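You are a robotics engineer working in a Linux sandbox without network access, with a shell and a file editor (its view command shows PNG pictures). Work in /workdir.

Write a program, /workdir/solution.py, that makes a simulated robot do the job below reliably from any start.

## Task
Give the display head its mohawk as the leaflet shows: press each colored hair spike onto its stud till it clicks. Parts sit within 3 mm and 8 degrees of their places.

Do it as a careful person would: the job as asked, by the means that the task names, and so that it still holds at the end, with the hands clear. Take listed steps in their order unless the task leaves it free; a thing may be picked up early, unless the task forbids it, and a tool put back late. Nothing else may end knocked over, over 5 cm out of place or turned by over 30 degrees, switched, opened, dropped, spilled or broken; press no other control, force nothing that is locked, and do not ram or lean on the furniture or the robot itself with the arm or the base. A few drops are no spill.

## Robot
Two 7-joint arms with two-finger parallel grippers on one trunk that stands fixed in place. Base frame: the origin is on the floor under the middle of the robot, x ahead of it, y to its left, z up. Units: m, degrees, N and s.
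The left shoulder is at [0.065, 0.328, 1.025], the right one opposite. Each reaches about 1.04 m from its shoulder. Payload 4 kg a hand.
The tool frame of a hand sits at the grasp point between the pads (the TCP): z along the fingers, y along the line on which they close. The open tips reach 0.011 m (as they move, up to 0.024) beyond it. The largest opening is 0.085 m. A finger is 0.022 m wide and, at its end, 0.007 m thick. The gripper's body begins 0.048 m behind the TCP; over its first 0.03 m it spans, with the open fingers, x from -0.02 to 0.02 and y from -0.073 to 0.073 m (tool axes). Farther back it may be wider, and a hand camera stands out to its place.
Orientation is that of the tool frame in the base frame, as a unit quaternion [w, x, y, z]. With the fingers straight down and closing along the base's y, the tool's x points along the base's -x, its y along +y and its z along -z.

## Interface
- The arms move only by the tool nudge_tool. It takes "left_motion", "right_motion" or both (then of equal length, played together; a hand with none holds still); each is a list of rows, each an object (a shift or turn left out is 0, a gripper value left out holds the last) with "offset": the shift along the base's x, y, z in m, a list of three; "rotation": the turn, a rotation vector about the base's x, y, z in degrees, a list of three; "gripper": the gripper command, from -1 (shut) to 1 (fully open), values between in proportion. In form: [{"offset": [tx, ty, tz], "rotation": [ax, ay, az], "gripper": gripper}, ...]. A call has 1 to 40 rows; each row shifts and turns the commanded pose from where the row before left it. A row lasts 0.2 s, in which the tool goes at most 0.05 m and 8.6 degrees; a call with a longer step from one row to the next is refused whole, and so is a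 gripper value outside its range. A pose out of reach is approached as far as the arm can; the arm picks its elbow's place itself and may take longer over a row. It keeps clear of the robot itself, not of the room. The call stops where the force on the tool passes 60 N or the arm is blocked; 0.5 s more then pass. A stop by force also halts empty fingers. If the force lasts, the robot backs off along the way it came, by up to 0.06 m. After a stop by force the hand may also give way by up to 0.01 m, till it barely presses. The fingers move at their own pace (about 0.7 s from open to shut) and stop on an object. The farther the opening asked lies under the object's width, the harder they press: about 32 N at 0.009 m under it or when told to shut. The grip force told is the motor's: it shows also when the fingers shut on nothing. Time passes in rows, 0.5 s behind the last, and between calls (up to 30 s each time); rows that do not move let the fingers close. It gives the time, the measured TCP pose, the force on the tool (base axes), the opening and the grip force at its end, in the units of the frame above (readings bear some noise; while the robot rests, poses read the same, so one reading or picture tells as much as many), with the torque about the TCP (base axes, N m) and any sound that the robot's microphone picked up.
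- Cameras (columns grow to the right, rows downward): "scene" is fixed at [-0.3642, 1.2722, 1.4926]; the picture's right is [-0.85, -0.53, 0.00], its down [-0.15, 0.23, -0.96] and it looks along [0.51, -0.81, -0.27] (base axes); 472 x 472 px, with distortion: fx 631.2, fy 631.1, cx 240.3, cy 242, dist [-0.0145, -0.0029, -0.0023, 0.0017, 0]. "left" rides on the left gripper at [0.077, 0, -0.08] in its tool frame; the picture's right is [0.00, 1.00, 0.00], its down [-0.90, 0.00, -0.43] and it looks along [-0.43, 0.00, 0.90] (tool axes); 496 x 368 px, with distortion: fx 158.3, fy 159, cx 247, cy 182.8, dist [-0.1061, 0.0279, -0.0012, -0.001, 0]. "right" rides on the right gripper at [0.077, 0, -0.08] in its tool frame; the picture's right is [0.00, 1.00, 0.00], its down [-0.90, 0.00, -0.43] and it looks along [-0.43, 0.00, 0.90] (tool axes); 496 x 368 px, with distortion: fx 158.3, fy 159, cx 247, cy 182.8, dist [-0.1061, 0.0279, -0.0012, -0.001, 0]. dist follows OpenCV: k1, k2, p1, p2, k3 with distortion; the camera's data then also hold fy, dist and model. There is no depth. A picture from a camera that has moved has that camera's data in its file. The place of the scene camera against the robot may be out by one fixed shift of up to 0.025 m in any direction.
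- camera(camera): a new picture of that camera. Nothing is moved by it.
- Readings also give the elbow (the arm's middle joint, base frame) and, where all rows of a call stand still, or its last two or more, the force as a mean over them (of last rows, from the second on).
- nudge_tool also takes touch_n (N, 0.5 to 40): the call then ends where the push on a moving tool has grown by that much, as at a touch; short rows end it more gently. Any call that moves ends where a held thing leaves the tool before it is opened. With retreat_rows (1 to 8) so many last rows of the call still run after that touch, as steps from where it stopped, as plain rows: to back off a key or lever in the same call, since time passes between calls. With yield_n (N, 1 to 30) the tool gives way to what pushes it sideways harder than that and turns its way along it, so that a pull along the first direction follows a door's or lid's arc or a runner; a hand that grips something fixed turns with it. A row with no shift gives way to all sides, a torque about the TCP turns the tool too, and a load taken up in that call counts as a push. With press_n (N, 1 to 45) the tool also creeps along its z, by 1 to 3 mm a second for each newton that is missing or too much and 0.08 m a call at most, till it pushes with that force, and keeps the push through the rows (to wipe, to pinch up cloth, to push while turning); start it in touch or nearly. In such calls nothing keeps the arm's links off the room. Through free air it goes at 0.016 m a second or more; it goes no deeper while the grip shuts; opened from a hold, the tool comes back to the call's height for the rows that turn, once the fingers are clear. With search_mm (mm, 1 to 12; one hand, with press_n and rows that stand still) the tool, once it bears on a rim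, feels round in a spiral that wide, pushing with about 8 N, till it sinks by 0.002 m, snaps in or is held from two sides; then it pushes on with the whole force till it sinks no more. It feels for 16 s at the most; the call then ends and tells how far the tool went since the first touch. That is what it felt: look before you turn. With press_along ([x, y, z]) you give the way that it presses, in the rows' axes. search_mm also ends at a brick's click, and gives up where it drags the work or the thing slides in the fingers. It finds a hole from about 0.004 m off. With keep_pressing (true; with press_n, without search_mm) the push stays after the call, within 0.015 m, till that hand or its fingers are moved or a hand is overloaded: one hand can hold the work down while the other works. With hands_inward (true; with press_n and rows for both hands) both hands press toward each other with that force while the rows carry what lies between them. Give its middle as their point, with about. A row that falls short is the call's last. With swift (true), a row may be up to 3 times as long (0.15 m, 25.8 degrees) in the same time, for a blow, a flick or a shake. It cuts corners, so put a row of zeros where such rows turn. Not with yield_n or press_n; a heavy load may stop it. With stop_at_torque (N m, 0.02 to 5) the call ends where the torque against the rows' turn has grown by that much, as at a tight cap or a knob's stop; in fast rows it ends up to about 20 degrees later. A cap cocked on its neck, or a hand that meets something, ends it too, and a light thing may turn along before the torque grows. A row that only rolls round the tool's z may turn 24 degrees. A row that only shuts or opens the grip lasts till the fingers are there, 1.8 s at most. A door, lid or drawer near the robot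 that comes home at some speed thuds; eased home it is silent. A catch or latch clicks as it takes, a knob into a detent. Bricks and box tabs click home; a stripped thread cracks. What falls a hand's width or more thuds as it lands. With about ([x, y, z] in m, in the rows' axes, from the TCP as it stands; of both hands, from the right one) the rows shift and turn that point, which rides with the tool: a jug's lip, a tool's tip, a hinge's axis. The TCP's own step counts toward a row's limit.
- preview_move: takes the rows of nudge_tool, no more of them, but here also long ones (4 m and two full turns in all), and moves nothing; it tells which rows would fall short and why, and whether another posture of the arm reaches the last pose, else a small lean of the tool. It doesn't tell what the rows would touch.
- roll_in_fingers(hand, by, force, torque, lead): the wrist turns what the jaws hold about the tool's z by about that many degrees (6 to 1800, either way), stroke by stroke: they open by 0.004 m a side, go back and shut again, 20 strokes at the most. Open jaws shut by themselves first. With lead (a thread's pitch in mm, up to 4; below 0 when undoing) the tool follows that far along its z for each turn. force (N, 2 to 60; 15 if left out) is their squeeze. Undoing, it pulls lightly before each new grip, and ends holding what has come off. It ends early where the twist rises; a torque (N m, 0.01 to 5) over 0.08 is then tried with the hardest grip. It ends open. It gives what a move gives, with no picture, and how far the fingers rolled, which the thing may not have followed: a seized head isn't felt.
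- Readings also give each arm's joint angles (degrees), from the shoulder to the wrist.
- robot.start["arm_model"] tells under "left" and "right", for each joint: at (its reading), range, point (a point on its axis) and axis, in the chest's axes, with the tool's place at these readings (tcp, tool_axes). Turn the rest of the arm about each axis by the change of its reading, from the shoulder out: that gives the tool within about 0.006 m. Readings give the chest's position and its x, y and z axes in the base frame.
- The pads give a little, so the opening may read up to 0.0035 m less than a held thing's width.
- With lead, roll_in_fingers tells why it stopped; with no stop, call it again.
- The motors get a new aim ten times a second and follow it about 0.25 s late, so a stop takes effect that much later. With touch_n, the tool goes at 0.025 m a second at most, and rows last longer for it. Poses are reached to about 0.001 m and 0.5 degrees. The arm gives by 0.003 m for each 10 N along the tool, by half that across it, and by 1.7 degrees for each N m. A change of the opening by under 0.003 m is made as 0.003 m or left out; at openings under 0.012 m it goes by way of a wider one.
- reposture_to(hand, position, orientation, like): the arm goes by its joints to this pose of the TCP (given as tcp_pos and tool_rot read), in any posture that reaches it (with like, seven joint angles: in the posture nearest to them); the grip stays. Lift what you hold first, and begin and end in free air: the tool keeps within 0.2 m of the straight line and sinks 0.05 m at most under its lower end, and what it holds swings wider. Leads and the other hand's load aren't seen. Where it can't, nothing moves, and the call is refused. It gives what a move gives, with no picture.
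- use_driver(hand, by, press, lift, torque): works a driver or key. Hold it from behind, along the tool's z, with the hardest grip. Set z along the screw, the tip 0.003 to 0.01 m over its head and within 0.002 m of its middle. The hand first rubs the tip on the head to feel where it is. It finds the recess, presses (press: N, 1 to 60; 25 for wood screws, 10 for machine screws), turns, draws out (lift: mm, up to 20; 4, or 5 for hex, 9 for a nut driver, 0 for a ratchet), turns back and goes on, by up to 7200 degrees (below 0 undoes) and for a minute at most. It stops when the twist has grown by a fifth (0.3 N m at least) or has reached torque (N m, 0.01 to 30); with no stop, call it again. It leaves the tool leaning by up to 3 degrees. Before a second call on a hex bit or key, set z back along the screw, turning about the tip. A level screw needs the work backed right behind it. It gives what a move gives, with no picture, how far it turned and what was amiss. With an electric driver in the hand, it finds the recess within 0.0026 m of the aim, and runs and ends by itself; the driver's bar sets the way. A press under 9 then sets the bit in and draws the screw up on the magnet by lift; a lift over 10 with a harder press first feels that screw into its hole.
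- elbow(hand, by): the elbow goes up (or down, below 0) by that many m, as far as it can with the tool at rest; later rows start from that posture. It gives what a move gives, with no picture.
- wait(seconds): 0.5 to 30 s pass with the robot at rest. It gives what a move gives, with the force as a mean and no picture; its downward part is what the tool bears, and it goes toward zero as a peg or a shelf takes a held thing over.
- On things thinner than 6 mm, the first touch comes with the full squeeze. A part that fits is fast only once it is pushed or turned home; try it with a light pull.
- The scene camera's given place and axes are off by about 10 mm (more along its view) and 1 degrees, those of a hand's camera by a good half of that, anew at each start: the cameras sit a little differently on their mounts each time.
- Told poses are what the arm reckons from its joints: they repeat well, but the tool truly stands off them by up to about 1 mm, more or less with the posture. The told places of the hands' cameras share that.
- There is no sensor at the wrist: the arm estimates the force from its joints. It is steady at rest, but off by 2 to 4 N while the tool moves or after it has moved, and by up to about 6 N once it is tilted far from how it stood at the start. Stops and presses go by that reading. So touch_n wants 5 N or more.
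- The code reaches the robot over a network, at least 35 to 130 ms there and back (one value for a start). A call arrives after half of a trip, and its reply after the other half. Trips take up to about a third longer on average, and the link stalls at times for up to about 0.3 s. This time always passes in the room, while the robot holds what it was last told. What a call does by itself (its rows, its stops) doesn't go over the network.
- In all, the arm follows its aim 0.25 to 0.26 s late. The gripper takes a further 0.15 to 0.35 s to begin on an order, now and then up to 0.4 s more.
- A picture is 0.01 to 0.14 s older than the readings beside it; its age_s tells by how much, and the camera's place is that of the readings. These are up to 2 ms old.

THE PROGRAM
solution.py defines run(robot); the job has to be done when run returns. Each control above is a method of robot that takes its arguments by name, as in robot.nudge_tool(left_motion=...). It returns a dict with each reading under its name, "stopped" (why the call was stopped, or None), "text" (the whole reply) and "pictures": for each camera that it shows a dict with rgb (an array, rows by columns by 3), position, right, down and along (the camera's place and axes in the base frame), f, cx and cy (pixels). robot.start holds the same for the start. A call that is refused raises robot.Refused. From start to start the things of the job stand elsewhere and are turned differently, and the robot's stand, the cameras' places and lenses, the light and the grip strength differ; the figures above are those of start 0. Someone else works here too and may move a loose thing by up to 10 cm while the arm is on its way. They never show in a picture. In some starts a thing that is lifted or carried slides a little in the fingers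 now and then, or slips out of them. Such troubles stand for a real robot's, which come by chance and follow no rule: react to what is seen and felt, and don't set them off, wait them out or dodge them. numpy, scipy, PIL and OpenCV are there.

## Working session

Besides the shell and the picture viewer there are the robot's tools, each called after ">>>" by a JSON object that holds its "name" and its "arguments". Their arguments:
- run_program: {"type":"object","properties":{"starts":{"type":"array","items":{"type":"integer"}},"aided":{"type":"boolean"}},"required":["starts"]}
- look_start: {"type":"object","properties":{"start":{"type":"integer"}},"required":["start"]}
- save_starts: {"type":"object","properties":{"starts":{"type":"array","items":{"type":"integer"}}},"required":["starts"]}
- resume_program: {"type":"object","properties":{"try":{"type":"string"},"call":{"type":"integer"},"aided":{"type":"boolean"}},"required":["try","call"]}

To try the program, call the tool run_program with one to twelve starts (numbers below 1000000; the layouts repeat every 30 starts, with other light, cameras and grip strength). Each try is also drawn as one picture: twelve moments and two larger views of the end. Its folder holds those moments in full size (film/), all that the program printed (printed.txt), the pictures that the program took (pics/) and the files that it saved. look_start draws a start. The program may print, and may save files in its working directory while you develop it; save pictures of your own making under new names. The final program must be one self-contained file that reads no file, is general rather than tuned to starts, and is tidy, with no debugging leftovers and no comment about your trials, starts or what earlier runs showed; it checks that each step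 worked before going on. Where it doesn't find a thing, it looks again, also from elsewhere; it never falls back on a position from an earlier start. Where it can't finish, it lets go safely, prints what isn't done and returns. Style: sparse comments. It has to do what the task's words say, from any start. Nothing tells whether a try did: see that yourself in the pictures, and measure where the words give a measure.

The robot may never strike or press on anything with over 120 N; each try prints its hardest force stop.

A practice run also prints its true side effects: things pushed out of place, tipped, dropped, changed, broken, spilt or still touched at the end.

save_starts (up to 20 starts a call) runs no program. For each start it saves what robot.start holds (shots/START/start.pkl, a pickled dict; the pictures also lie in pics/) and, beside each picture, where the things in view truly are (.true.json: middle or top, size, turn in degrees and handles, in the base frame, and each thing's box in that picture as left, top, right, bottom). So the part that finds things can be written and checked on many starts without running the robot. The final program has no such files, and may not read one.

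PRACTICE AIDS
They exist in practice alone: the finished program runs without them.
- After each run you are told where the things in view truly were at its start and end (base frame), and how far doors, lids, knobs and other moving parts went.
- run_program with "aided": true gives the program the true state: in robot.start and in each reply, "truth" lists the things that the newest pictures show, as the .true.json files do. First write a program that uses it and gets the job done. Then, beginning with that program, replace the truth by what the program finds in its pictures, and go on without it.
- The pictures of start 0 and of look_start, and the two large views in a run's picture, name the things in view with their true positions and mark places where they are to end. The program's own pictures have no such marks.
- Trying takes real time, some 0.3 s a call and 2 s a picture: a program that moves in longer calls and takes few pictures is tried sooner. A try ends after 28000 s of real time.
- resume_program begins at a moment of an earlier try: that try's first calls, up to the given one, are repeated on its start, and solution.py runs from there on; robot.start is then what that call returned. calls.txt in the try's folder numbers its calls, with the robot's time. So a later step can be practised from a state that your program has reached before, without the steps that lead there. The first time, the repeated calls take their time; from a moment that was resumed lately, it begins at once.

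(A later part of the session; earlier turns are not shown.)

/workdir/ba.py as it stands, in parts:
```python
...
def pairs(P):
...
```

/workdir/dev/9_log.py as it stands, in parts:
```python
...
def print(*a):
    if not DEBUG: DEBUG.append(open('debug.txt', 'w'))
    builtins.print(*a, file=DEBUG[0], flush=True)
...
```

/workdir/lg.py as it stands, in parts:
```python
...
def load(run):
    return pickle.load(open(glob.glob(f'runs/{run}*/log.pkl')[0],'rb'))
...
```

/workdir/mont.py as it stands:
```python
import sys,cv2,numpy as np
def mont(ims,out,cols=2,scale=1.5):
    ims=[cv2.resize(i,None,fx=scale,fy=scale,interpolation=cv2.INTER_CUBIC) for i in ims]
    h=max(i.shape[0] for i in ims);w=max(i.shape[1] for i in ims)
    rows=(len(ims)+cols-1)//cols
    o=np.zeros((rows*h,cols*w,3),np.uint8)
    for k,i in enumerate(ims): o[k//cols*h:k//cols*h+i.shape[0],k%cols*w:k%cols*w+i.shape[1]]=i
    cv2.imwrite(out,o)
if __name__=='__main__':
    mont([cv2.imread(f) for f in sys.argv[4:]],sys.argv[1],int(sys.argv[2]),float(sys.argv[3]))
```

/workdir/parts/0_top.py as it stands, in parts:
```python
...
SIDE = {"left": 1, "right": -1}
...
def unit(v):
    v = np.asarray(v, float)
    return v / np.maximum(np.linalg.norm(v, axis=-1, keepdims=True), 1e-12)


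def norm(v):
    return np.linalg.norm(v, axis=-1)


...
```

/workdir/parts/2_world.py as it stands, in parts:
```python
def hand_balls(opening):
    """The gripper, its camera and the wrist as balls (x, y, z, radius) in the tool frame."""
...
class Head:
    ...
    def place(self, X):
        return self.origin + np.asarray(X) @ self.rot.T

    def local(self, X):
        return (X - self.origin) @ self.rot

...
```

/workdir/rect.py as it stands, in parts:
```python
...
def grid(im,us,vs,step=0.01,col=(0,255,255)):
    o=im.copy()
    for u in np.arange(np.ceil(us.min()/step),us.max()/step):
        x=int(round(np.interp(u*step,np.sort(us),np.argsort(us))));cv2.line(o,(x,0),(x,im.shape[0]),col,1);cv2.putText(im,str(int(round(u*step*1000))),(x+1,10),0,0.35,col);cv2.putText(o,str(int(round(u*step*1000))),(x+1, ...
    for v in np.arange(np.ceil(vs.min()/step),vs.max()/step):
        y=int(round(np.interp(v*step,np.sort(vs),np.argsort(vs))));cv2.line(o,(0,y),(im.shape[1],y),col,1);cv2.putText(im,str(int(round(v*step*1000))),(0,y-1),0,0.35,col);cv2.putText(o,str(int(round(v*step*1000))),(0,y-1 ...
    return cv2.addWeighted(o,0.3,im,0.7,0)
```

```bash
cd /workdir && cat dev/9_log.py dev/job_aided.py lg.py geo.py ba.py
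```

```text
import pickle, time
np.set_printoptions(precision=1, suppress=True, linewidth=220)
import builtins
DEBUG = []
def print(*a):
    if not DEBUG: DEBUG.append(open('debug.txt', 'w'))
    builtins.print(*a, file=DEBUG[0], flush=True)
class Logged:
    def __init__(self, robot):
        self.r, self.start, self.Refused = robot, robot.start, robot.Refused
        self.log, self.state, self.tag, self.truth = [], robot.start, 'start', {}
        self.note(robot.start)
        for c in ('left', 'right', 'scene'):
            if c in robot.start.get('pictures', {}): self.keep(c, robot.start)
    def note(self, r):
        for t in r.get('truth') or []: self.truth[t['name']] = t
    def keep(self, c, r):
        self.log.append(dict(tag=self.tag, hand=c, picture=r['pictures'][c], truth=r.get('truth'),
                             state={k: v for k, v in self.state.items() if k not in ('pictures', 'truth')}))
    def __getattr__(self, name):
        def call(**kw):
            r = getattr(self.r, name)(**kw)
            if name == 'camera': self.note(r); self.keep(kw['camera'], r)
            else:
                self.state = r
                odd = [l for l in r['text'].split('\n') if l.startswith(('heard', 'stopped', 'the '))]
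                if odd: print('      ', r['time'], name, odd)
            return r
        return call
    def save(self):
        pickle.dump(self.log, open('log.pkl', 'wb'))
def truth_clutter(T):
    X = Clutter.cells(); H = np.zeros(X.shape[:2])
    for n, t in T.items():
        if 'spike' in n or n == 'display head': continue
        a = np.radians(t['yaw']); L = (X - t['centre']) @ turn(UP, a); sx, sy, sz = t['size']
        grow = 0.06 if 'dryer' in n or 'filter' in n else 0.005
        inside = (abs(L[..., 0]) < sx / 2 + grow) & (abs(L[..., 1]) < sy / 2 + grow)
        top = t['foot_top_z'][1] - TABLE
        if 'leaflet' in n: top = top * np.clip((L[..., 1] + sy / 2 + 0.005) / (0.8 * sy), 0, 1)
        H = np.maximum(H, inside * top)
    return Clutter(H)
def truth_spike(t, colour):
    return np.r_[t['centre'][:2], t['foot_top_z'][0]], UP
def truth_head(t):
    return Head([*t['centre'][:2], 0.74, np.radians(t['yaw'] + 90)])

VIEWS = ((0, 50, 0.33, 0), (50, 45, 0.32, 0), (25, 65, 0.36, 90), (10, 42, 0.30, 180), (-35, 50, 0.33, -60), (70, 60, 0.34, -70))
class Job:
    def __init__(self, robot):
        self.robot = robot
        self.world = World(); self.planner = Planner(robot.start, self.world); self.bot = Bot(robot, self.planner)
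    def look(self, hand, tag):
        self.robot.tag = tag
        r = self.robot.camera(camera=hand)
        self.seen = {t['name']: t for t in r['truth']}
        T = self.robot.truth; world = self.world
        if 'display head' in T:
            h = truth_head(T['display head'])
            if world.head and np.abs(h.pose - world.head.pose).max() > 1e-4: print('   HEAD MOVED', (h.pose - world.head.pose) * 1000, tag)
            world.head = h
        for c in COLOURS:
            t = self.seen.get(c + ' hair spike')
            if t and c not in world.placed and c not in [l[0] for l in self.bot.load.values()]:
                new = truth_spike(t, c)
                if c in world.loose and norm(new[0] - world.loose[c][0]) > 0.0015 or t['tilt']: print('   SPIKE MOVED', c, t, tag)
                world.loose[c] = new
    def view(self, hand, target, view, tag):
        q = self.planner.viewpoint(hand, target, *view, self.bot.q(hand))
        if q is None: return print('no view', view)
        self.bot.travel(hand, q); self.look(hand, tag)
    def survey(self):
        for hand in SIDE: self.bot.park(hand)
        for hand in SIDE:
            for view in ((15, 55, 0.52, 0), (-10, 60, 0.55, -50)):
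                self.view(hand, np.array([0.66, 0.05 * SIDE[hand], 0.78]), view, 'first')
            self.world.clutter = truth_clutter(self.robot.truth)
            for view in VIEWS:
                self.view(hand, self.world.head.place([-0.03, 0, 0.06]), view, 'survey')
            self.bot.park(hand)
        self.world.clutter = truth_clutter(self.robot.truth)
        for n, t in self.robot.truth.items():
            if 'leaflet' in n: print('TRUTH', n, self.world.head.local(np.array(t['centre'])) * 1000, t['size'], t['yaw'] + 90 - np.degrees(self.world.head.pose[3]))
    def fetch(self, colour, way):
        bot, world, hand = self.bot, self.world, way.hand
        planned = world.loose[colour][0]
        bot.grip(hand, PICK_OPENING)
        bot.travel(hand, way.q)
        for height, tag in ((0.045, 'hover'), (0, 'mid')):
            self.look(hand, f'{tag} {colour}')
            if norm(world.loose[colour][0] - planned) > 0.006: 
                bot.glide(hand, *[a[0] for a in self.planner.arms[hand].forward(way.q[None])[:2]])
                raise Setback('moved')
            p, R = grip_pose(way.grasp, *world.loose[colour], way.back)
            bot.glide(hand, p + height * UP, R, rest=1)
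        bot.settle(hand, p, R)
        self.look(hand, f'around {colour}')
        bot.grip(hand, 0)
        p1, R1 = bot.pose(hand)
        print('   shut', bot.width(hand) * 1000, bot.state[hand + '_gripper_force'], (p1 - p) @ R * 1000, bot.force(hand))
        del world.loose[colour]
        bot.load[hand] = colour, way.grasp
        self.look(hand, f'shut {colour}')
        bot.glide(hand, p + HOVER * UP, R)
        self.look(hand, f'lifted {colour}'); self.inhand(hand, colour, way)
        if not bot.holding(hand): raise Setback('lost at lift')
    def inhand(self, hand, colour, way):
        t = self.seen.get(colour + ' hair spike'); p, R = self.bot.pose(hand); foot, axis = held_pose(way.grasp)
        if t: print('   in hand', ((t['centre'] - p) @ R - foot - axis * LENGTH[colour] / 2) * 1000, 'tilt', t['tilt'], np.degrees(np.arccos((R @ axis)[2].clip(-1, 1))).round(1), self.bot.width(hand))
    def mount(self, colour, way):
        bot, world, hand = self.bot, self.world, way.hand
        bot.travel(hand, way.q)
        self.look(hand, f'standoff {colour}'); self.inhand(hand, colour, way)
        foot, axis = world.head.seat(colour)
        p, R = grip_pose(way.grasp, foot, axis, way.back)
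        B = np.array([world.head.rot[:, 0], np.cross(axis, world.head.rot[:, 0]), axis])
        def say(tag): print('     ', tag, 'pos', B @ (bot.pose(hand)[0] - p) * 1000, 'F', B @ bot.force(hand), 'rot', B @ Rot.from_matrix(bot.pose(hand)[1] @ R.T).as_rotvec(degrees=True), round(bot.width(hand) * 1000, 1))
        bot.glide(hand, p + GAP * axis, R, rest=1); bot.settle(hand, p + GAP * axis, R); say('above')
        aim = bot.pose(hand)[0] - (GAP + 0.004) * axis
        bot.shift(hand, -(GAP + 0.004) * axis, step=0.003, rest=2); say('down')
        if (bot.pose(hand)[0] - p) @ axis > 0.0045:
            bot.rows(hand, [{}] * 3, press_n=12, press_along=(-axis).tolist(), search_mm=6); say('search')
            aim = bot.pose(hand)[0]
        for _ in range(10):
            if 'snap' in bot.state['text'] or bot.force(hand) @ axis > 42: break
            bot.shift(hand, -0.004 * axis, step=0.004, rest=1); aim = aim - 0.004 * axis; say('press')
        print('   RESULT', colour, 'snap' in bot.state['text'], round(bot.force(hand) @ axis))
        bot.shift(hand, bot.pose(hand)[0] - aim, step=0.008, rest=2); say('unloaded')
        bot.grip(hand, RELEASE_OPENING); say('open')
        del bot.load[hand]; world.placed.add(colour)
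        bot.shift(hand, -RETREAT * R[:, 2], step=0.012)
        self.look(hand, f'out {colour}')
        t = self.seen.get(colour + ' hair spike')
        if t: print('   seated', B @ (t['centre'] - foot - axis * LENGTH[colour] / 2) * 1000, t['tilt'])
    def work(self):
        bot, world = self.bot, self.world
        self.survey(); setbacks = 0
        for step in STEPS:
            while todo := [c for c in step if c not in world.placed]:
                try:
                    colour, pick, seat = self.planner.next_move(todo, {h: bot.q(h) for h in SIDE})
                    if pick is None: return print('NO WAY', colour)
                    hand = pick.hand
                    print(bot.state['time'], colour, hand, pick.grasp * [1, 1000, 1000], pick.back @ world.head.rot, seat.back @ world.head.rot, np.degrees(seat.q))
                    bot.park(OTHER[hand])
                    self.view(hand, world.head.place([-0.03, 0, 0.06]), VIEWS[0], 'inspect')
                    self.fetch(colour, pick)
                    self.mount(colour, seat)
                except Setback as why:
                    print('SETBACK', why); setbacks += 1
                    if bot.load or setbacks > 3:
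                        for h in list(bot.load): self.look(h, 'lost'); self.look(OTHER[h], 'lost')
                        return
        self.view(hand, world.head.place([-0.03, 0, 0.12]), VIEWS[0], 'final')
        bot.park(hand)
        print('END', [round(norm(self.robot.truth[c + ' hair spike']['centre'] - world.head.seat(c)[0] - world.head.seat(c)[1] * LENGTH[c] / 2) * 1000, 1) for c in COLOURS])
        print('.' * 2500)
def run(robot):
    robot = Logged(robot)
    try: Job(robot).work()
    finally: robot.save()
import pickle,cv2,numpy as np,sys,glob
from mont import mont
def load(run):
    return pickle.load(open(glob.glob(f'runs/{run}*/log.pkl')[0],'rb'))
def show(L,out='tmp/a.png',cols=4,scale=0.9):
    ims=[]
    for i,e in L:
        im=np.ascontiguousarray(e['picture']['rgb'][:,:,::-1]);cv2.putText(im,f"{i} {e['hand']} {e['tag']}",(5,360),0,0.5,(0,255,255));ims.append(im)
    mont(ims,out,cols,scale)
if __name__=='__main__':
    L=[(i,e) for i,e in enumerate(load(sys.argv[1])) if e['hand']!='scene']
    if len(sys.argv)>2: L=[x for x in L if eval(sys.argv[2],{'i':x[0],'tag':x[1]['tag'],'hand':x[1]['hand']})]
    show(L[:20],cols=4 if len(L)>9 else 3,scale=0.9 if len(L)>9 else 1.2)
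import numpy as np,cv2,pickle
from scipy.spatial.transform import Rotation as Rot
np.set_printoptions(precision=4,suppress=True,linewidth=160)
def quat(q): return Rot.from_quat([q[1],q[2],q[3],q[0]]).as_matrix()
def campose(p,mount=None):
    R=np.array([p['right'],p['down'],p['along']]).T
    u,_,v=np.linalg.svd(R);R=u@v
    t=np.array(p['position'])
    if mount is not None:
        t=t+R@mount[:3]; R=R@cv2.Rodrigues(np.array(mount[3:6],float))[0]
    return R,t
def K(p): return np.array([[p['f'],0,p['cx']],[0,p['fy'],p['cy']],[0,0,1]])
def projc(p,X):
    x=X[...,0]/X[...,2];y=X[...,1]/X[...,2];k1,k2,p1,p2,k3=p['dist'];r=x*x+y*y
    g=1+k1*r+k2*r*r+k3*r**3
    return np.stack([p['f']*(x*g+2*p1*x*y+p2*(r+2*x*x))+p['cx'],p['fy']*(y*g+p1*(r+2*y*y)+2*p2*x*y)+p['cy']],-1)
def proj(p,X,mount=None):
    R,t=campose(p,mount); return projc(p,(np.asarray(X)-t)@R)
def undist(p,uv):
    uv=np.asarray(uv,float).reshape(-1,1,2)
    n=cv2.undistortPointsIter(uv,K(p),np.array(p['dist'],float),None,None,(3,60,1e-9)).reshape(-1,2)
    d=np.c_[n,np.ones(len(n))]; return d/np.linalg.norm(d,axis=1)[:,None]
from geo import *
from lg import load
from scipy.optimize import least_squares
import sys,time
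def feats(p,up=2):
    g=cv2.cvtColor(p['rgb'],cv2.COLOR_RGB2GRAY)
    s=cv2.SIFT_create(contrastThreshold=0.025,enable_precise_upscale=True)
    k,d=s.detectAndCompute(g,None)
    uv=np.array([x.pt for x in k]);sz=np.array([x.size for x in k])
    d=np.sqrt(d/d.sum(1,keepdims=True))
    ok=(sz<12)
    return uv[ok],d[ok]
def pairs(P):
    F=[feats(p) for p in P];out=[]
    D=[undist(p,f[0]) for p,f in zip(P,F)]
    for i in range(len(P)):
        for j in range(i):
            Ri,ti=campose(P[i]);Rj,tj=campose(P[j])
            if np.linalg.norm(ti-tj)<0.02: continue
            S=F[i][1]@F[j][1].T
            b=S.argmax(1);srt=np.sort(S,1)
            ok=(np.sqrt(2-2*srt[:,-1].clip(0,1))<0.75*np.sqrt(2-2*srt[:,-2].clip(0,1)))&(S.argmax(0)[b]==np.arange(len(b)))
            a=np.nonzero(ok)[0];b=b[ok]
            ok=np.linalg.norm(F[i][0][a]-F[j][0][b],axis=1)>2
            a=a[ok];b=b[ok]
            out+=[(i,j,*D[i][x],*D[j][y]) for x,y in zip(a,b)]
    return np.array(out)
def epi(P,M,mount,dv=None):
    C=[campose(p,mount) for p in P]
    R=np.array([c[0] for c in C]);t=np.array([c[1] for c in C])
    if dv is not None:
        R=Rot.from_rotvec(dv[:,3:]).as_matrix()@R;t=t+dv[:,:3]
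    i=M[:,0].astype(int);j=M[:,1].astype(int)
    a=np.einsum('nij,nj->ni',R[i],M[:,2:5]);b=np.einsum('nij,nj->ni',R[j],M[:,5:8]);B=t[j]-t[i]
    na=np.cross(B,a);nb=np.cross(B,b)
    e=(na*b).sum(1)/np.sqrt((na**2).sum(1)+(nb**2).sum(1))
    c=(a*b).sum(1);d=((B*a).sum(1)-c*(B*b).sum(1))/(1-c*c+1e-12)
    return e*158,d
if __name__=='__main__':
    P=load(sys.argv[1]);t0=time.time();M=pairs(P);print(len(M),time.time()-t0)
    e,d=epi(P,M,np.zeros(6));M=M[abs(e)<8];print(len(M))
    r=least_squares(lambda m:epi(P,M,m)[0],np.zeros(6),loss='cauchy',f_scale=0.5,x_scale=0.005)
    e,d=epi(P,M,r.x);print(r.x[:3]*1000,np.degrees(r.x[3:]),np.median(abs(e)))
    for lo,hi in((0,.2),(.2,.5),(.5,1.2),(1.2,2.5),(2.5,100)):
        k=(d>lo)&(d<hi);print(lo,hi,k.sum(),np.median(abs(e[k])))
    M=M[abs(e)<2];n=len(P)
    def f(x):
        dv=x[6:].reshape(n,6)
        e=epi(P,M,x[:6],dv)[0]/0.3
        return np.r_[np.sign(e)*np.sqrt(np.log1p(e*e)),(dv/[.0003,.0003,.0003,.001,.001,.001]).ravel()*3]
    r=least_squares(f,np.r_[r.x,np.zeros(6*n)],x_scale=0.001,max_nfev=30)
    dv=r.x[6:].reshape(n,6)
    e,d=epi(P,M,r.x[:6],dv);print(r.x[:3]*1000,np.degrees(r.x[3:6]),np.median(abs(e)))
    print(np.c_[dv[:,:3]*1000,np.degrees(dv[:,3:])].round(2))
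    pickle.dump((r.x[:6],dv),open(f'tmp/mount_{sys.argv[1]}.pkl','wb'))
```

```bash
cd /workdir && ls runs shots | head -80 && cat rect.py fithead.py mont.py && python lg.py 014_start5 "tag in ('start','first','survey')" && python -c "
from lg import *
L=load('014_start5')
print(len(L)); print(L[5]['truth']); print({k:v for k,v in L[5]['picture'].items() if k!='rgb'})"
```

```text
runs:
002_start1
004_start12
005_start12
006_start12
007_start12
008_start12
009_start12
010_start12
011_start12
012_start26
013_start0
013_start12
014_start19
014_start2
014_start26
014_start28
014_start5
014_start9
015_start9

shots:
0
1
10
11
12
13
14
15
16
17
18
19
2
20
21
22
23
24
25
26
27
28
29
3
30
31
4
5
6
60
7
8
9
from geo import *
from lg import load,mont
def plane(p,mount,O,U,V,us,vs,gain=1.0):
    X=O+us[None,:,None]*U+vs[:,None,None]*V
    uv=proj(p,X,mount).astype(np.float32)
    im=cv2.remap(p['rgb'],uv[...,0],uv[...,1],cv2.INTER_CUBIC)
    return np.ascontiguousarray((255*(im/255.)**gain).astype(np.uint8)[:,:,::-1])
def grid(im,us,vs,step=0.01,col=(0,255,255)):
    o=im.copy()
    for u in np.arange(np.ceil(us.min()/step),us.max()/step):
        x=int(round(np.interp(u*step,np.sort(us),np.argsort(us))));cv2.line(o,(x,0),(x,im.shape[0]),col,1);cv2.putText(im,str(int(round(u*step*1000))),(x+1,10),0,0.35,col);cv2.putText(o,str(int(round(u*step*1000))),(x+1,10),0,0.35,col)
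    for v in np.arange(np.ceil(vs.min()/step),vs.max()/step):
        y=int(round(np.interp(v*step,np.sort(vs),np.argsort(vs))));cv2.line(o,(0,y),(im.shape[1],y),col,1);cv2.putText(im,str(int(round(v*step*1000))),(0,y-1),0,0.35,col);cv2.putText(o,str(int(round(v*step*1000))),(0,y-1),0,0.35,col)
    return cv2.addWeighted(o,0.3,im,0.7,0)
from rect import *
from scipy.optimize import least_squares
from scipy.ndimage import map_coordinates
P=load('005_start12')+load('004_start12');m,dv=pickle.load(open('tmp/mount_005_start12.pkl','rb'))
def outline(c,H,ax,eye,n=120):
    M=H*ax; e=np.linalg.solve(M,eye-c); d=np.linalg.norm(e); e/=d
    u=np.cross(e,[0.01,1,0.02]);u/=np.linalg.norm(u);v=np.cross(e,u);t=np.linspace(0,2*np.pi,n,endpoint=False)[:,None]
    L=e/d+np.sqrt(1-1/d**2)*(u*np.cos(t)+v*np.sin(t))
    return c+L@M.T,L*ax
if __name__=='__main__':
    H=Rot.from_euler('z',1,degrees=True).as_matrix();c=np.array([0.653,-0.022,0.8625])
    ims=[]
    for i in (0,1,4,6,7,13,16,19,20):
        p=P[i];R,t=campose(p,m)
        X,L=outline(c,H,np.array([.076,.095,.095]),t)
        uv=proj(p,X,m);s=3
        im=cv2.resize((255*(p['rgb'][:,:,::-1]/255.)**.7).astype(np.uint8),None,fx=s,fy=s,interpolation=cv2.INTER_CUBIC)
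        for a in uv: cv2.circle(im,tuple(np.round((a+.5)*s-.5).astype(int)),1,(0,0,255),-1)
        B=np.array([[x*.075,y*.1,z] for x in(-1,1) for y in (-1,1) for z in (0,.016)])@H.T+[.653,-.022,.74]
        for a in proj(p,B,m): cv2.circle(im,tuple(np.round((a+.5)*s-.5).astype(int)),2,(0,255,0),-1)
        cx,cy=((uv.mean(0))*s).astype(int);cx=np.clip(cx,300,im.shape[1]-300);cy=np.clip(cy,300,im.shape[0]-300)
        ims.append(im[cy-300:cy+300,cx-300:cx+300])
    mont(ims,'tmp/a.png',3,1)
import sys,cv2,numpy as np
def mont(ims,out,cols=2,scale=1.5):
    ims=[cv2.resize(i,None,fx=scale,fy=scale,interpolation=cv2.INTER_CUBIC) for i in ims]
    h=max(i.shape[0] for i in ims);w=max(i.shape[1] for i in ims)
    rows=(len(ims)+cols-1)//cols
    o=np.zeros((rows*h,cols*w,3),np.uint8)
    for k,i in enumerate(ims): o[k//cols*h:k//cols*h+i.shape[0],k%cols*w:k%cols*w+i.shape[1]]=i
    cv2.imwrite(out,o)
if __name__=='__main__':
    mont([cv2.imread(f) for f in sys.argv[4:]],sys.argv[1],int(sys.argv[2]),float(sys.argv[3]))
75
[{'name': 'display head', 'centre': [0.653, -0.189, 0.849], 'size': [0.2, 0.15, 0.218], 'yaw': -103.0, 'tilt': 0, 'foot_top_z': [0.74, 0.958]}, {'name': 'purple hair spike', 'centre': [0.624, -0.371, 0.775], 'size': [0.024, 0.024, 0.07], 'yaw': -123.0, 'tilt': 0, 'foot_top_z': [0.74, 0.81]}, {'name': 'green hair spike', 'centre': [0.696, 0.038, 0.781], 'size': [0.024, 0.024, 0.082], 'yaw': -97.0, 'tilt': 0, 'foot_top_z': [0.74, 0.822]}, {'name': 'red hair spike', 'centre': [0.667, -0.418, 0.786], 'size': [0.024, 0.024, 0.092], 'yaw': -127.0, 'tilt': 0, 'foot_top_z': [0.74, 0.832]}, {'name': 'yellow hair spike', 'centre': [0.715, -0.035, 0.788], 'size': [0.024, 0.024, 0.096], 'yaw': -120.0, 'tilt': 0, 'foot_top_z': [0.74, 0.836]}, {'name': 'blue hair spike',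 'centre': [0.565, -0.036, 0.786], 'size': [0.024, 0.024, 0.092], 'yaw': -110.0, 'tilt': 0, 'foot_top_z': [0.74, 0.832]}, {'name': 'pink hair spike', 'centre': [0.575, -0.327, 0.781], 'size': [0.024, 0.024, 0.082], 'yaw': -89.0, 'tilt': 0, 'foot_top_z': [0.74, 0.822]}, {'name': 'orange hair spike', 'centre': [0.788, 0.027, 0.775], 'size': [0.024, 0.024, 0.07], 'yaw': -90.0, 'tilt': 0, 'foot_top_z': [0.74, 0.81]}, {'name': 'mohawk leaflet', 'centre': [0.856, -0.256, 0.873], 'size': [0.42, 0.193, 0.265], 'yaw': -97.0, 'tilt': 0, 'foot_top_z': [0.74, 1.005]}]
{'position': array([ 0.4159, -0.1725,  1.0574]), 'right': array([-0.0402, -0.9992,  0.0033]), 'down': array([-0.9169,  0.0356, -0.3976]), 'along': array([ 0.3972, -0.019 , -0.9175]), 'f': 158.3, 'cx': 247.0, 'cy': 182.8, 'fy': 159.0, 'dist': array([-0.1061,  0.0279, -0.0012, -0.001 ,  0.    ]), 'model': 'radial', 'age_s': 0.03}
```

View /workdir/tmp/a.png

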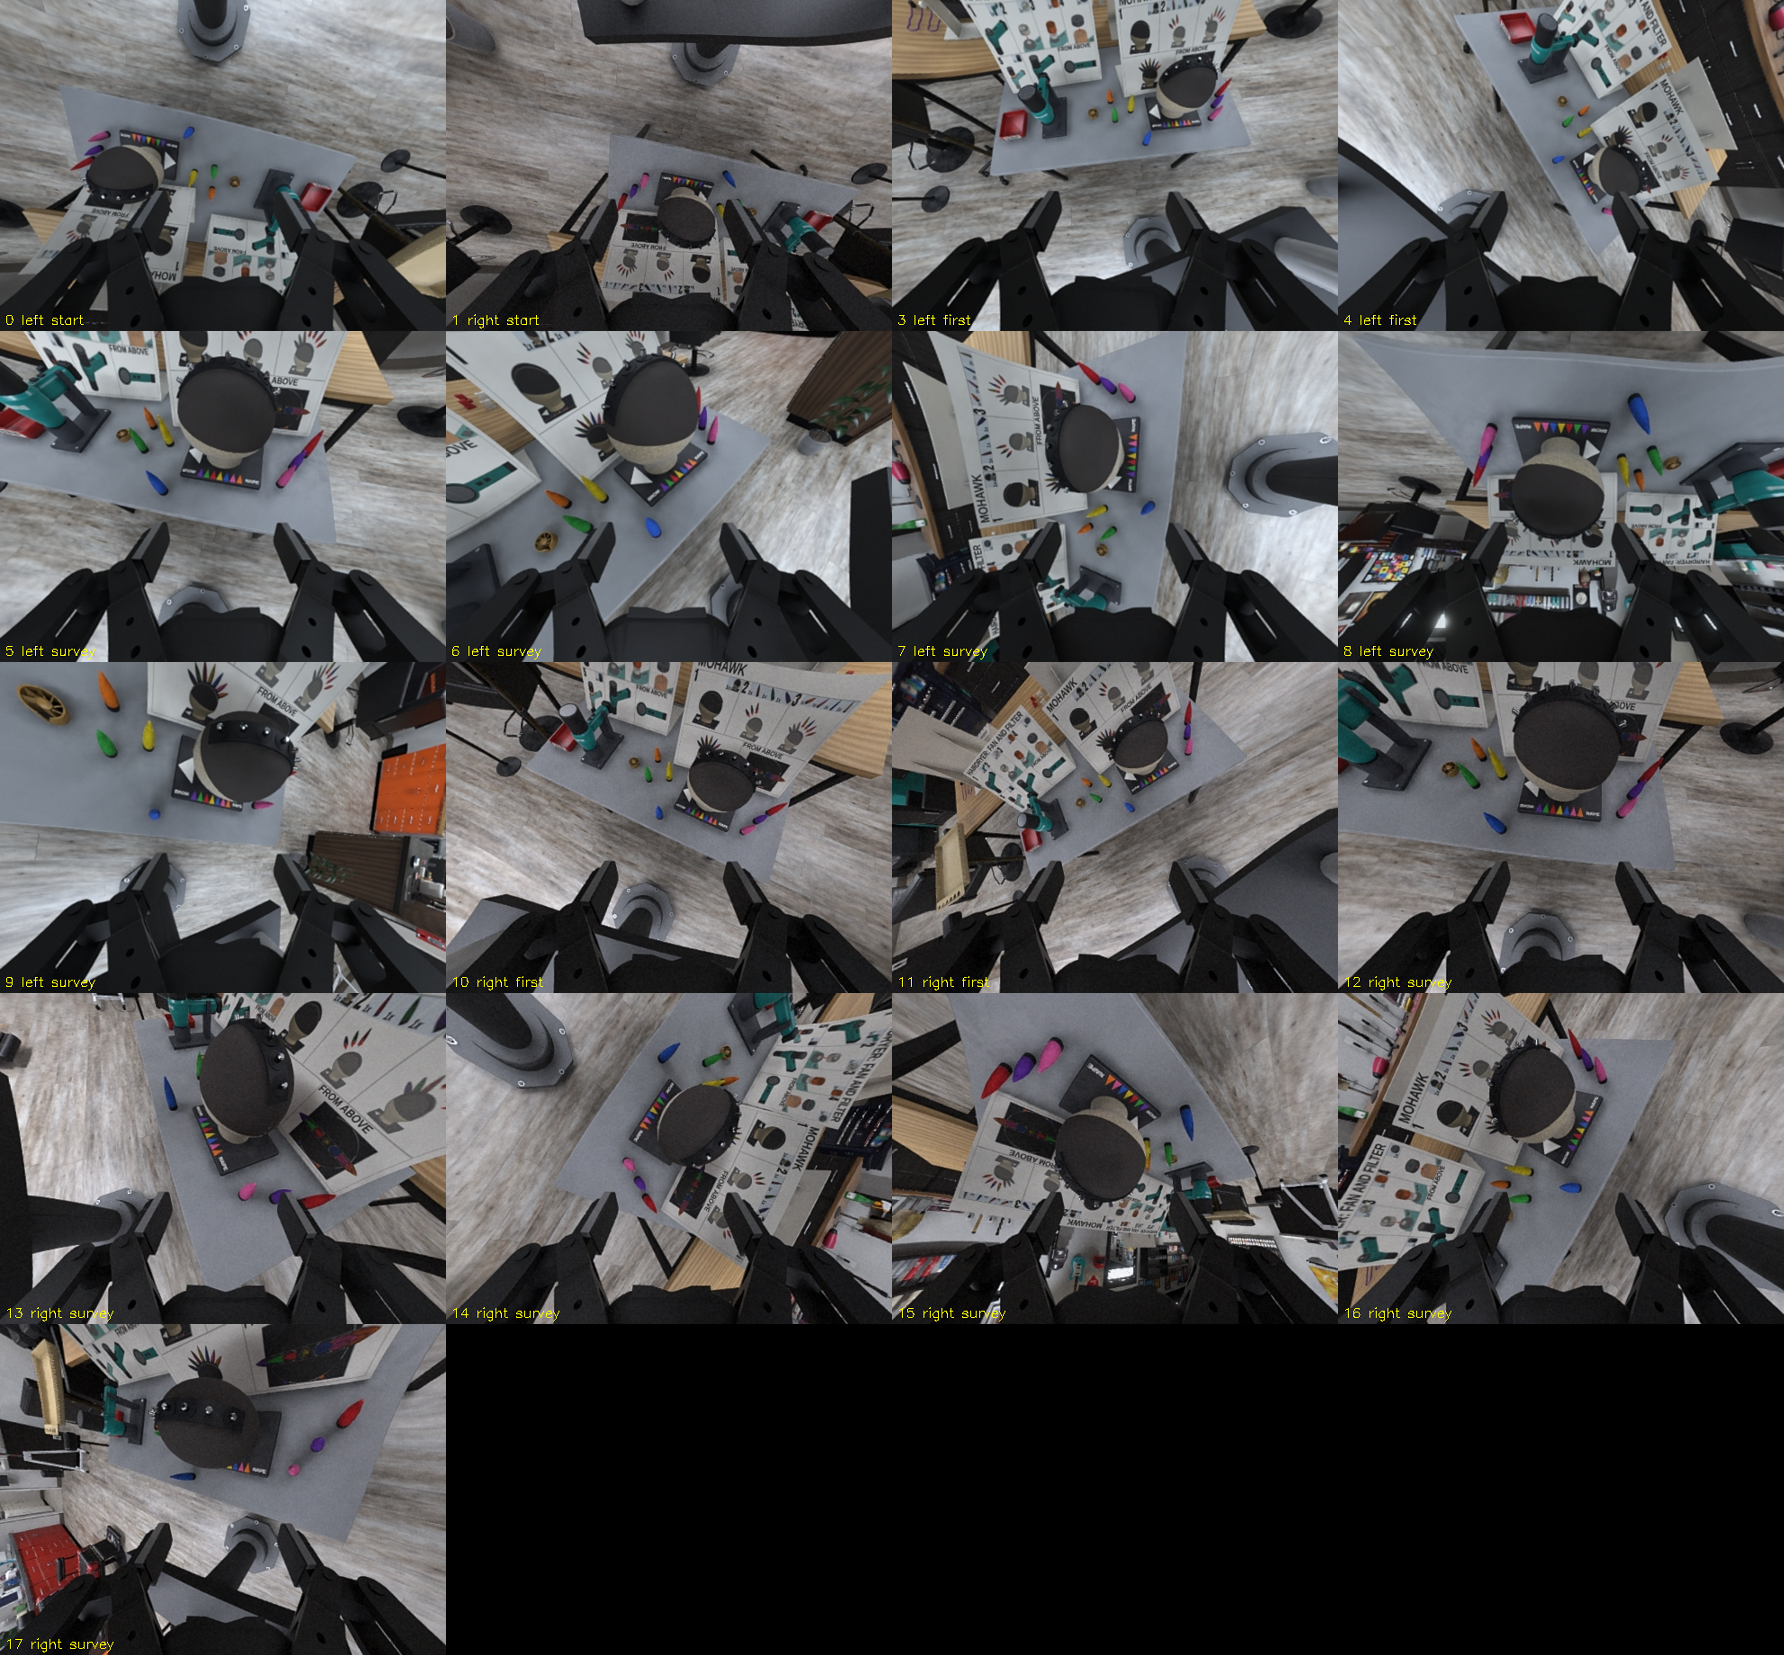

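```bash
cd /workdir && cat > parts/5_eye.py <<'EOF'


class Shot:
    """A hand camera's picture. Its told place is corrected by the mount, which all shots of a hand share."""

    def __init__(self, picture, hand, mount, blinds):
        self.hand, self.mount, self.blinds = hand, mount, blinds
        self.rgb = np.ascontiguousarray(picture["rgb"])
        self.told_eye = np.array(picture["position"], float)
        self.told_rot = Rot.from_matrix(np.array([picture[k] for k in ("right", "down", "along")]).T).as_matrix()
        self.lens = np.array([[picture["f"], 0, picture["cx"]], [0, picture["fy"], picture["cy"]], [0, 0, 1]])
        self.dist = np.array(picture["dist"], float)

    @property
    def eye(self):
        return self.told_eye + self.told_rot @ self.mount[:3]

    @property
    def rot(self):
        return self.told_rot @ cv2.Rodrigues(self.mount[3:])[0]

    def project(self, X):
        X = (X - self.eye) @ self.rot
        x, y = np.moveaxis(np.clip(X[..., :2] / np.maximum(X[..., 2:], 1e-3), -3, 3), -1, 0)
        k1, k2, p1, p2, k3 = self.dist
        r = x * x + y * y
        gain = 1 + r * (k1 + r * (k2 + r * k3))
        bent = [x * gain + 2 * p1 * x * y + p2 * (r + 2 * x * x), y * gain + p1 * (r + 2 * y * y) + 2 * p2 * x * y]
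        return np.stack(bent, -1) * np.diag(self.lens)[:2] + self.lens[:2, 2]

    def bearings(self, pixels):
        flat = cv2.undistortPointsIter(np.reshape(pixels, (-1, 1, 2)).astype(float), self.lens, self.dist,
                                       None, None, (3, 40, 1e-9))
        return unit(np.c_[flat[:, 0], np.ones(len(flat))])

    def pixel_size(self, X):
        return norm(X - self.eye) / self.lens[0, 0]

    def sees(self, X, balls=np.zeros((0, 4))):
        """Which points lie in the picture, behind neither the fingers nor these balls."""
        pixels = self.project(X)
        seen = ((pixels > 3) & (pixels < np.array(self.rgb.shape[1::-1]) - 4)).all(-1)
        balls = np.r_[self.blinds, balls]
        sight, centres = X[seen] - self.eye, balls[:, :3] - self.eye
        along = unit(sight) @ centres.T
        covered = (along > np.sqrt(np.maximum(norm(centres) ** 2 - balls[:, 3] ** 2, 0))) & (along < norm(sight)[:, None])
        seen[seen] = ~covered.any(1)
        return seen

    @functools.cached_property
    def features(self):
        sift = cv2.SIFT_create(nfeatures=900, contrastThreshold=0.02, enable_precise_upscale=True)
        points, looks = sift.detectAndCompute(cv2.cvtColor(self.rgb, cv2.COLOR_RGB2GRAY), None)
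        if len(points) < 2:
            return np.zeros((0, 3)), np.zeros((0, 128))
        bearings = self.bearings([point.pt for point in points])
        keep = self.sees(self.eye + bearings @ self.rot.T) & [point.size < 12 for point in points]
        return bearings[keep], np.sqrt(looks / looks.sum(1, keepdims=True))[keep]


def sample(image, pixels):
    flat = np.reshape(pixels, (-1, 2)).T[::-1]
    layers = [ndimage.map_coordinates(layer, flat, float, 1, "nearest") for layer in np.atleast_3d(image).transpose(2, 0, 1)]
    return np.stack(layers, -1).reshape(pixels.shape[:-1] + image.shape[2:])


def common_features(a, b):
    (bearings_a, looks_a), (bearings_b, looks_b) = a.features, b.features
    if min(len(looks_a), len(looks_b)) < 2 or norm(a.told_eye - b.told_eye) < 0.02:
        return np.zeros((0, 6))
    unlike = np.maximum(1 - looks_a @ looks_b.T, 0)
    best, (first, second) = unlike.argmin(1), np.partition(unlike, 1, 1)[:, :2].T
    good = (first < 0.6 * second) & (unlike.argmin(0)[best] == np.arange(len(best)))
    return np.c_[bearings_a[good], bearings_b[best[good]]]


class Ties:
    """Features that one hand's pictures have in common."""

    def __init__(self, shots):
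        self.shots = shots
        ties = np.concatenate([np.c_[found, np.tile(pair, (len(found), 1))]
                               for pair in itertools.combinations(range(len(shots)), 2)
                               for found in [common_features(*(shots[i] for i in pair))]])
        self.bearings, self.pairs = ties[:, :6].reshape(-1, 2, 3), ties[:, 6:].astype(int)

    def rays(self):
        eyes, rots = np.array([s.eye for s in self.shots]), np.array([s.rot for s in self.shots])
        rays = (rots[self.pairs] @ self.bearings[..., None])[..., 0]
        return eyes[self.pairs[:, 0]], eyes[self.pairs[:, 1]] - eyes[self.pairs[:, 0]], rays[:, 0], rays[:, 1]

    def misses(self):
        """By how many pixels the two rays of each tie miss each other."""
        _, base, a, b = self.rays()
        across_a, across_b = np.cross(base, a), np.cross(base, b)
        return self.shots[0].lens[0, 0] * (across_a * b).sum(1) / np.hypot(norm(across_a), norm(across_b))

    def points(self):
        eye, base, a, b = self.rays()
        cos = (a * b).sum(1)
        depth = (base * (a - cos[:, None] * b)).sum(1) / np.maximum(1 - cos * cos, 1e-9)
        return (eye + depth[:, None] * a)[(np.abs(self.misses()) < 0.6) & (cos < 0.985) & (depth > 0.1)]

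    def calibrate(self):
        mount = self.shots[0].mount

        def errors(guess):
            mount[:] = guess
            return np.r_[self.misses(), 0.1 * guess / 0.008]

        for scale in (1.5, 0.3):
            mount[:] = optimize.least_squares(errors, mount.copy(), loss="cauchy", f_scale=scale, x_scale=0.005).x
        return (np.abs(self.misses()) < 0.5).sum()
EOF
cat > vis.py <<'EOF'
import glob,pickle,time,sys,os
exec(''.join(open(f).read() for f in sorted(glob.glob('parts/[0-6]_*.py'))))
from mont import mont
np.set_printoptions(precision=2,suppress=True,linewidth=200)
RUNS=['013_start0','013_start12','014_start2','014_start5','014_start9','014_start19','014_start26','014_start28']
def blinds(p,R,opening):
    b=hand_balls(min(opening,0.085)); b=b[b[:,2]>-0.09]
    return np.c_[p+b[:,:3]@R.T,b[:,3]]
def shots(run,calib=True):
    L=[e for e in pickle.load(open(f'runs/{run}/log.pkl','rb')) if e['hand']!='scene']
    M={h:np.zeros(6) for h in SIDE};S=[];T={}
    for e in L:
        h=e['hand'];st=e['state'];p=np.array(st[h+'_tcp_pos']);R=Rot.from_quat(np.roll(st[h+'_tool_rot'],-1)).as_matrix()
        s=Shot(e['picture'],h,M[h],blinds(p,R,st[h+'_grip_width']));s.tag=e['tag'];s.tool=p,R;s.state=st
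        s.fresh={t['name']:t for t in e['truth'] or []};T={**T,**s.fresh};s.truth=T;S.append(s)
        t=T.get('display head');s.head=t and Head([*t['centre'][:2],0.74,np.radians(t['yaw']+90)])
    f=f'tmp/m_{run}.pkl'
    if calib and os.path.exists(f):
        for h,m in pickle.load(open(f,'rb')).items(): M[h][:]=m
    return S,M
def big(s,k=3,gamma=0.7):
    return cv2.resize((255*(s.rgb[:,:,::-1]/255.)**gamma).astype(np.uint8),None,fx=k,fy=k,interpolation=cv2.INTER_CUBIC)
def dots(im,uv,k=3,col=(0,0,255),r=1):
    for a in np.reshape(uv,(-1,2)):
        if abs(a).max()<2000: cv2.circle(im,tuple(np.round((a+.5)*k-.5).astype(int)),r,col,-1)
def crop(im,c,n):
    x,y=np.clip(np.round(c).astype(int),n,np.array(im.shape[1::-1])-n);return im[y-n:y+n,x-n:x+n]
EOF
cat > t1.py <<'EOF'
from vis import *
for run in RUNS:
    S,M=shots(run,False)
    for h in SIDE:
        t0=time.time();V=[s for s in S if s.hand==h and s.tag in('start','first','survey')]
        T=Ties(V);n=T.calibrate();m=M[h].copy()
        out=[]
        for sub in (V[::2],V[1::2]):
            M[h][:]=0;Ties(sub).calibrate();out.append((M[h]-m)*[1000,1000,1000,57,57,57])
        M[h][:]=m
        print(run,h,len(V),len(T.pairs),n,m*[1000,1000,1000,57,57,57],*out,round(time.time()-t0,1))
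    pickle.dump(M,open(f'tmp/m_{run}.pkl','wb'))
EOF
python t1.py
```

```text
013_start0 left 9 2674 1991 [ 2.72 -0.27 -4.38 -0.33 -0.39  0.21] [-0.48 -1.21  0.97 -0.07  0.05  0.02] [ 0.94  1.12 -4.09  0.03  0.04 -0.83] 0.9
013_start0 right 8 1930 1389 [-0.98  4.71 13.05  0.36 -0.75 -0.84] [-0.69 -0.54  0.66 -0.07  0.07 -0.11] [-0.01  0.5  -0.98  0.   -0.03  0.07] 0.7
013_start12 left 9 2807 2230 [ 2.55 -1.33 -1.16 -0.31 -0.05  0.2 ] [ 0.16 -0.19  0.06 -0.    0.03 -0.04] [ 0.07  0.3  -6.18 -0.05 -0.02  0.2 ] 0.8
013_start12 right 9 2056 1426 [ 7.77  1.9   5.58 -0.24 -0.15 -0.17] [ 0.56 -0.37 -0.47 -0.06 -0.03 -0.04] [-0.22 -0.02  2.86  0.08 -0.03  0.18] 0.9
014_start2 left 9 2623 1746 [  4.1    5.   -15.07   0.67   0.92  -0.24] [-0.76  0.06 -0.29  0.02  0.1  -0.3 ] [-0.66  0.8   0.54  0.1  -0.06  0.74] 0.8
014_start2 right 8 1470 1010 [ 0.09 -1.58 15.12  0.68 -0.5   0.64] [ 0.33 -0.59  0.64 -0.09 -0.01 -0.11] [ 0.    0.44 -0.19  0.05 -0.01 -0.02] 0.5
014_start5 left 8 1944 1398 [ 0.54  1.77  3.44 -0.39  0.26 -0.34] [ 0.24  0.96 -0.14  0.12  0.01 -0.07] [-0.18 -0.44 -0.65 -0.05 -0.02  0.08] 0.6
014_start5 right 9 2091 1477 [ 1.71 -2.9   5.95 -0.35 -0.53 -0.28] [-0.18  0.12  0.12  0.01  0.04  0.03] [-0.08  0.06 -0.4  -0.01  0.02 -0.17] 0.8
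014_start9 left 9 2592 1984 [-3.16 -0.18 -8.03 -0.25  0.09  0.16] [ 0.27  0.09  0.06 -0.02 -0.01  0.01] [ 0.67 -0.13  3.34  0.1   0.08 -0.67] 0.7
014_start9 right 9 2872 2206 [ 4.64  2.37  3.12 -0.68  0.21  0.07] [ 0.11 -0.58  0.51 -0.03 -0.02  0.09] [  0.32   2.5  -16.53   0.09   0.16  -0.94] 0.8
014_start19 left 8 1761 1292 [ 7.63 -1.84  3.47  0.19  0.26  0.08] [ 0.55 -0.56  1.17 -0.09 -0.06  0.3 ] [-0.07  0.51  0.53  0.11 -0.04  0.08] 0.6
014_start19 right 9 2205 1481 [ 2.92  0.38 -3.8  -0.31 -0.19  0.33] [ 0.7  -0.37  0.16 -0.04 -0.05 -0.09] [-0.14  0.94 -2.85  0.04 -0.01  0.07] 0.8
014_start26 left 8 2052 1368 [-1.41 -2.99 -6.75 -0.15  0.    0.21] [ 0.13 -0.18  2.08 -0.04 -0.04  0.18] [ 0.11  0.56 -1.45  0.03 -0.03  0.04] 0.7
014_start26 right 9 2405 1737 [-0.28  5.07  4.67 -0.1  -0.01  0.15] [-0.29 -0.71  0.2  -0.04  0.02  0.05] [ 0.3   0.62  1.52  0.07 -0.03  0.02] 0.7
014_start28 left 8 1883 1306 [ 2.4  -1.02  4.73 -0.96 -0.81 -0.33] [ 0.68 -0.28  0.46 -0.03 -0.05  0.07] [-0.19  0.65 -1.29  0.08 -0.03  0.11] 0.7
014_start28 right 9 2282 1643 [ 7.62  4.18 -7.4   0.78  0.62  0.05] [-0.4  -1.01  0.71 -0.1   0.06 -0.3 ] [-0.01 -0.27 -4.58 -0.06 -0.11  0.61] 0.7
```

```bash
cd /workdir && cat > t2.py <<'EOF'
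from vis import *
from rect import grid
xs=np.arange(0.085,-0.085,-0.0002)[:];ys=np.arange(0.11,-0.11,-0.0002)
ims=[]
S,M=shots('014_start5')
G=np.stack(np.broadcast_arrays(xs[:,None],ys[None],0.016),-1)
for run in RUNS[:4]:
  S,M=shots(run);best=[]
  for s in S:
    if not s.head: continue
    e=s.head.local(s.eye)-[-0.057,0,0.016]
    X=s.head.place([[-0.045,y,0.016] for y in (-.07,0,.07)])
    if s.sees(X).all() and e[0]<-0.05: best.append((norm(e)**2/e[2],s))
  best.sort(key=lambda a:a[0])
  for d,s in best[:1]:
    im=cv2.remap(s.rgb,*s.project(s.head.place(G)).astype(np.float32).transpose(2,0,1),cv2.INTER_CUBIC)
    print(run,s.tag,d)
    ims.append(grid(np.ascontiguousarray((255*(im/255.)**.7).astype(np.uint8)[380:,:,::-1]),ys,xs[380:]))
mont(ims,'tmp/a.png',1,1)
EOF
python t2.py
```

```text
013_start0 inspect 0.3863363493982241
013_start12 around blue 0.16753862284336218
014_start2 inspect 0.37246462959613164
014_start5 inspect 0.36754167817524686
```

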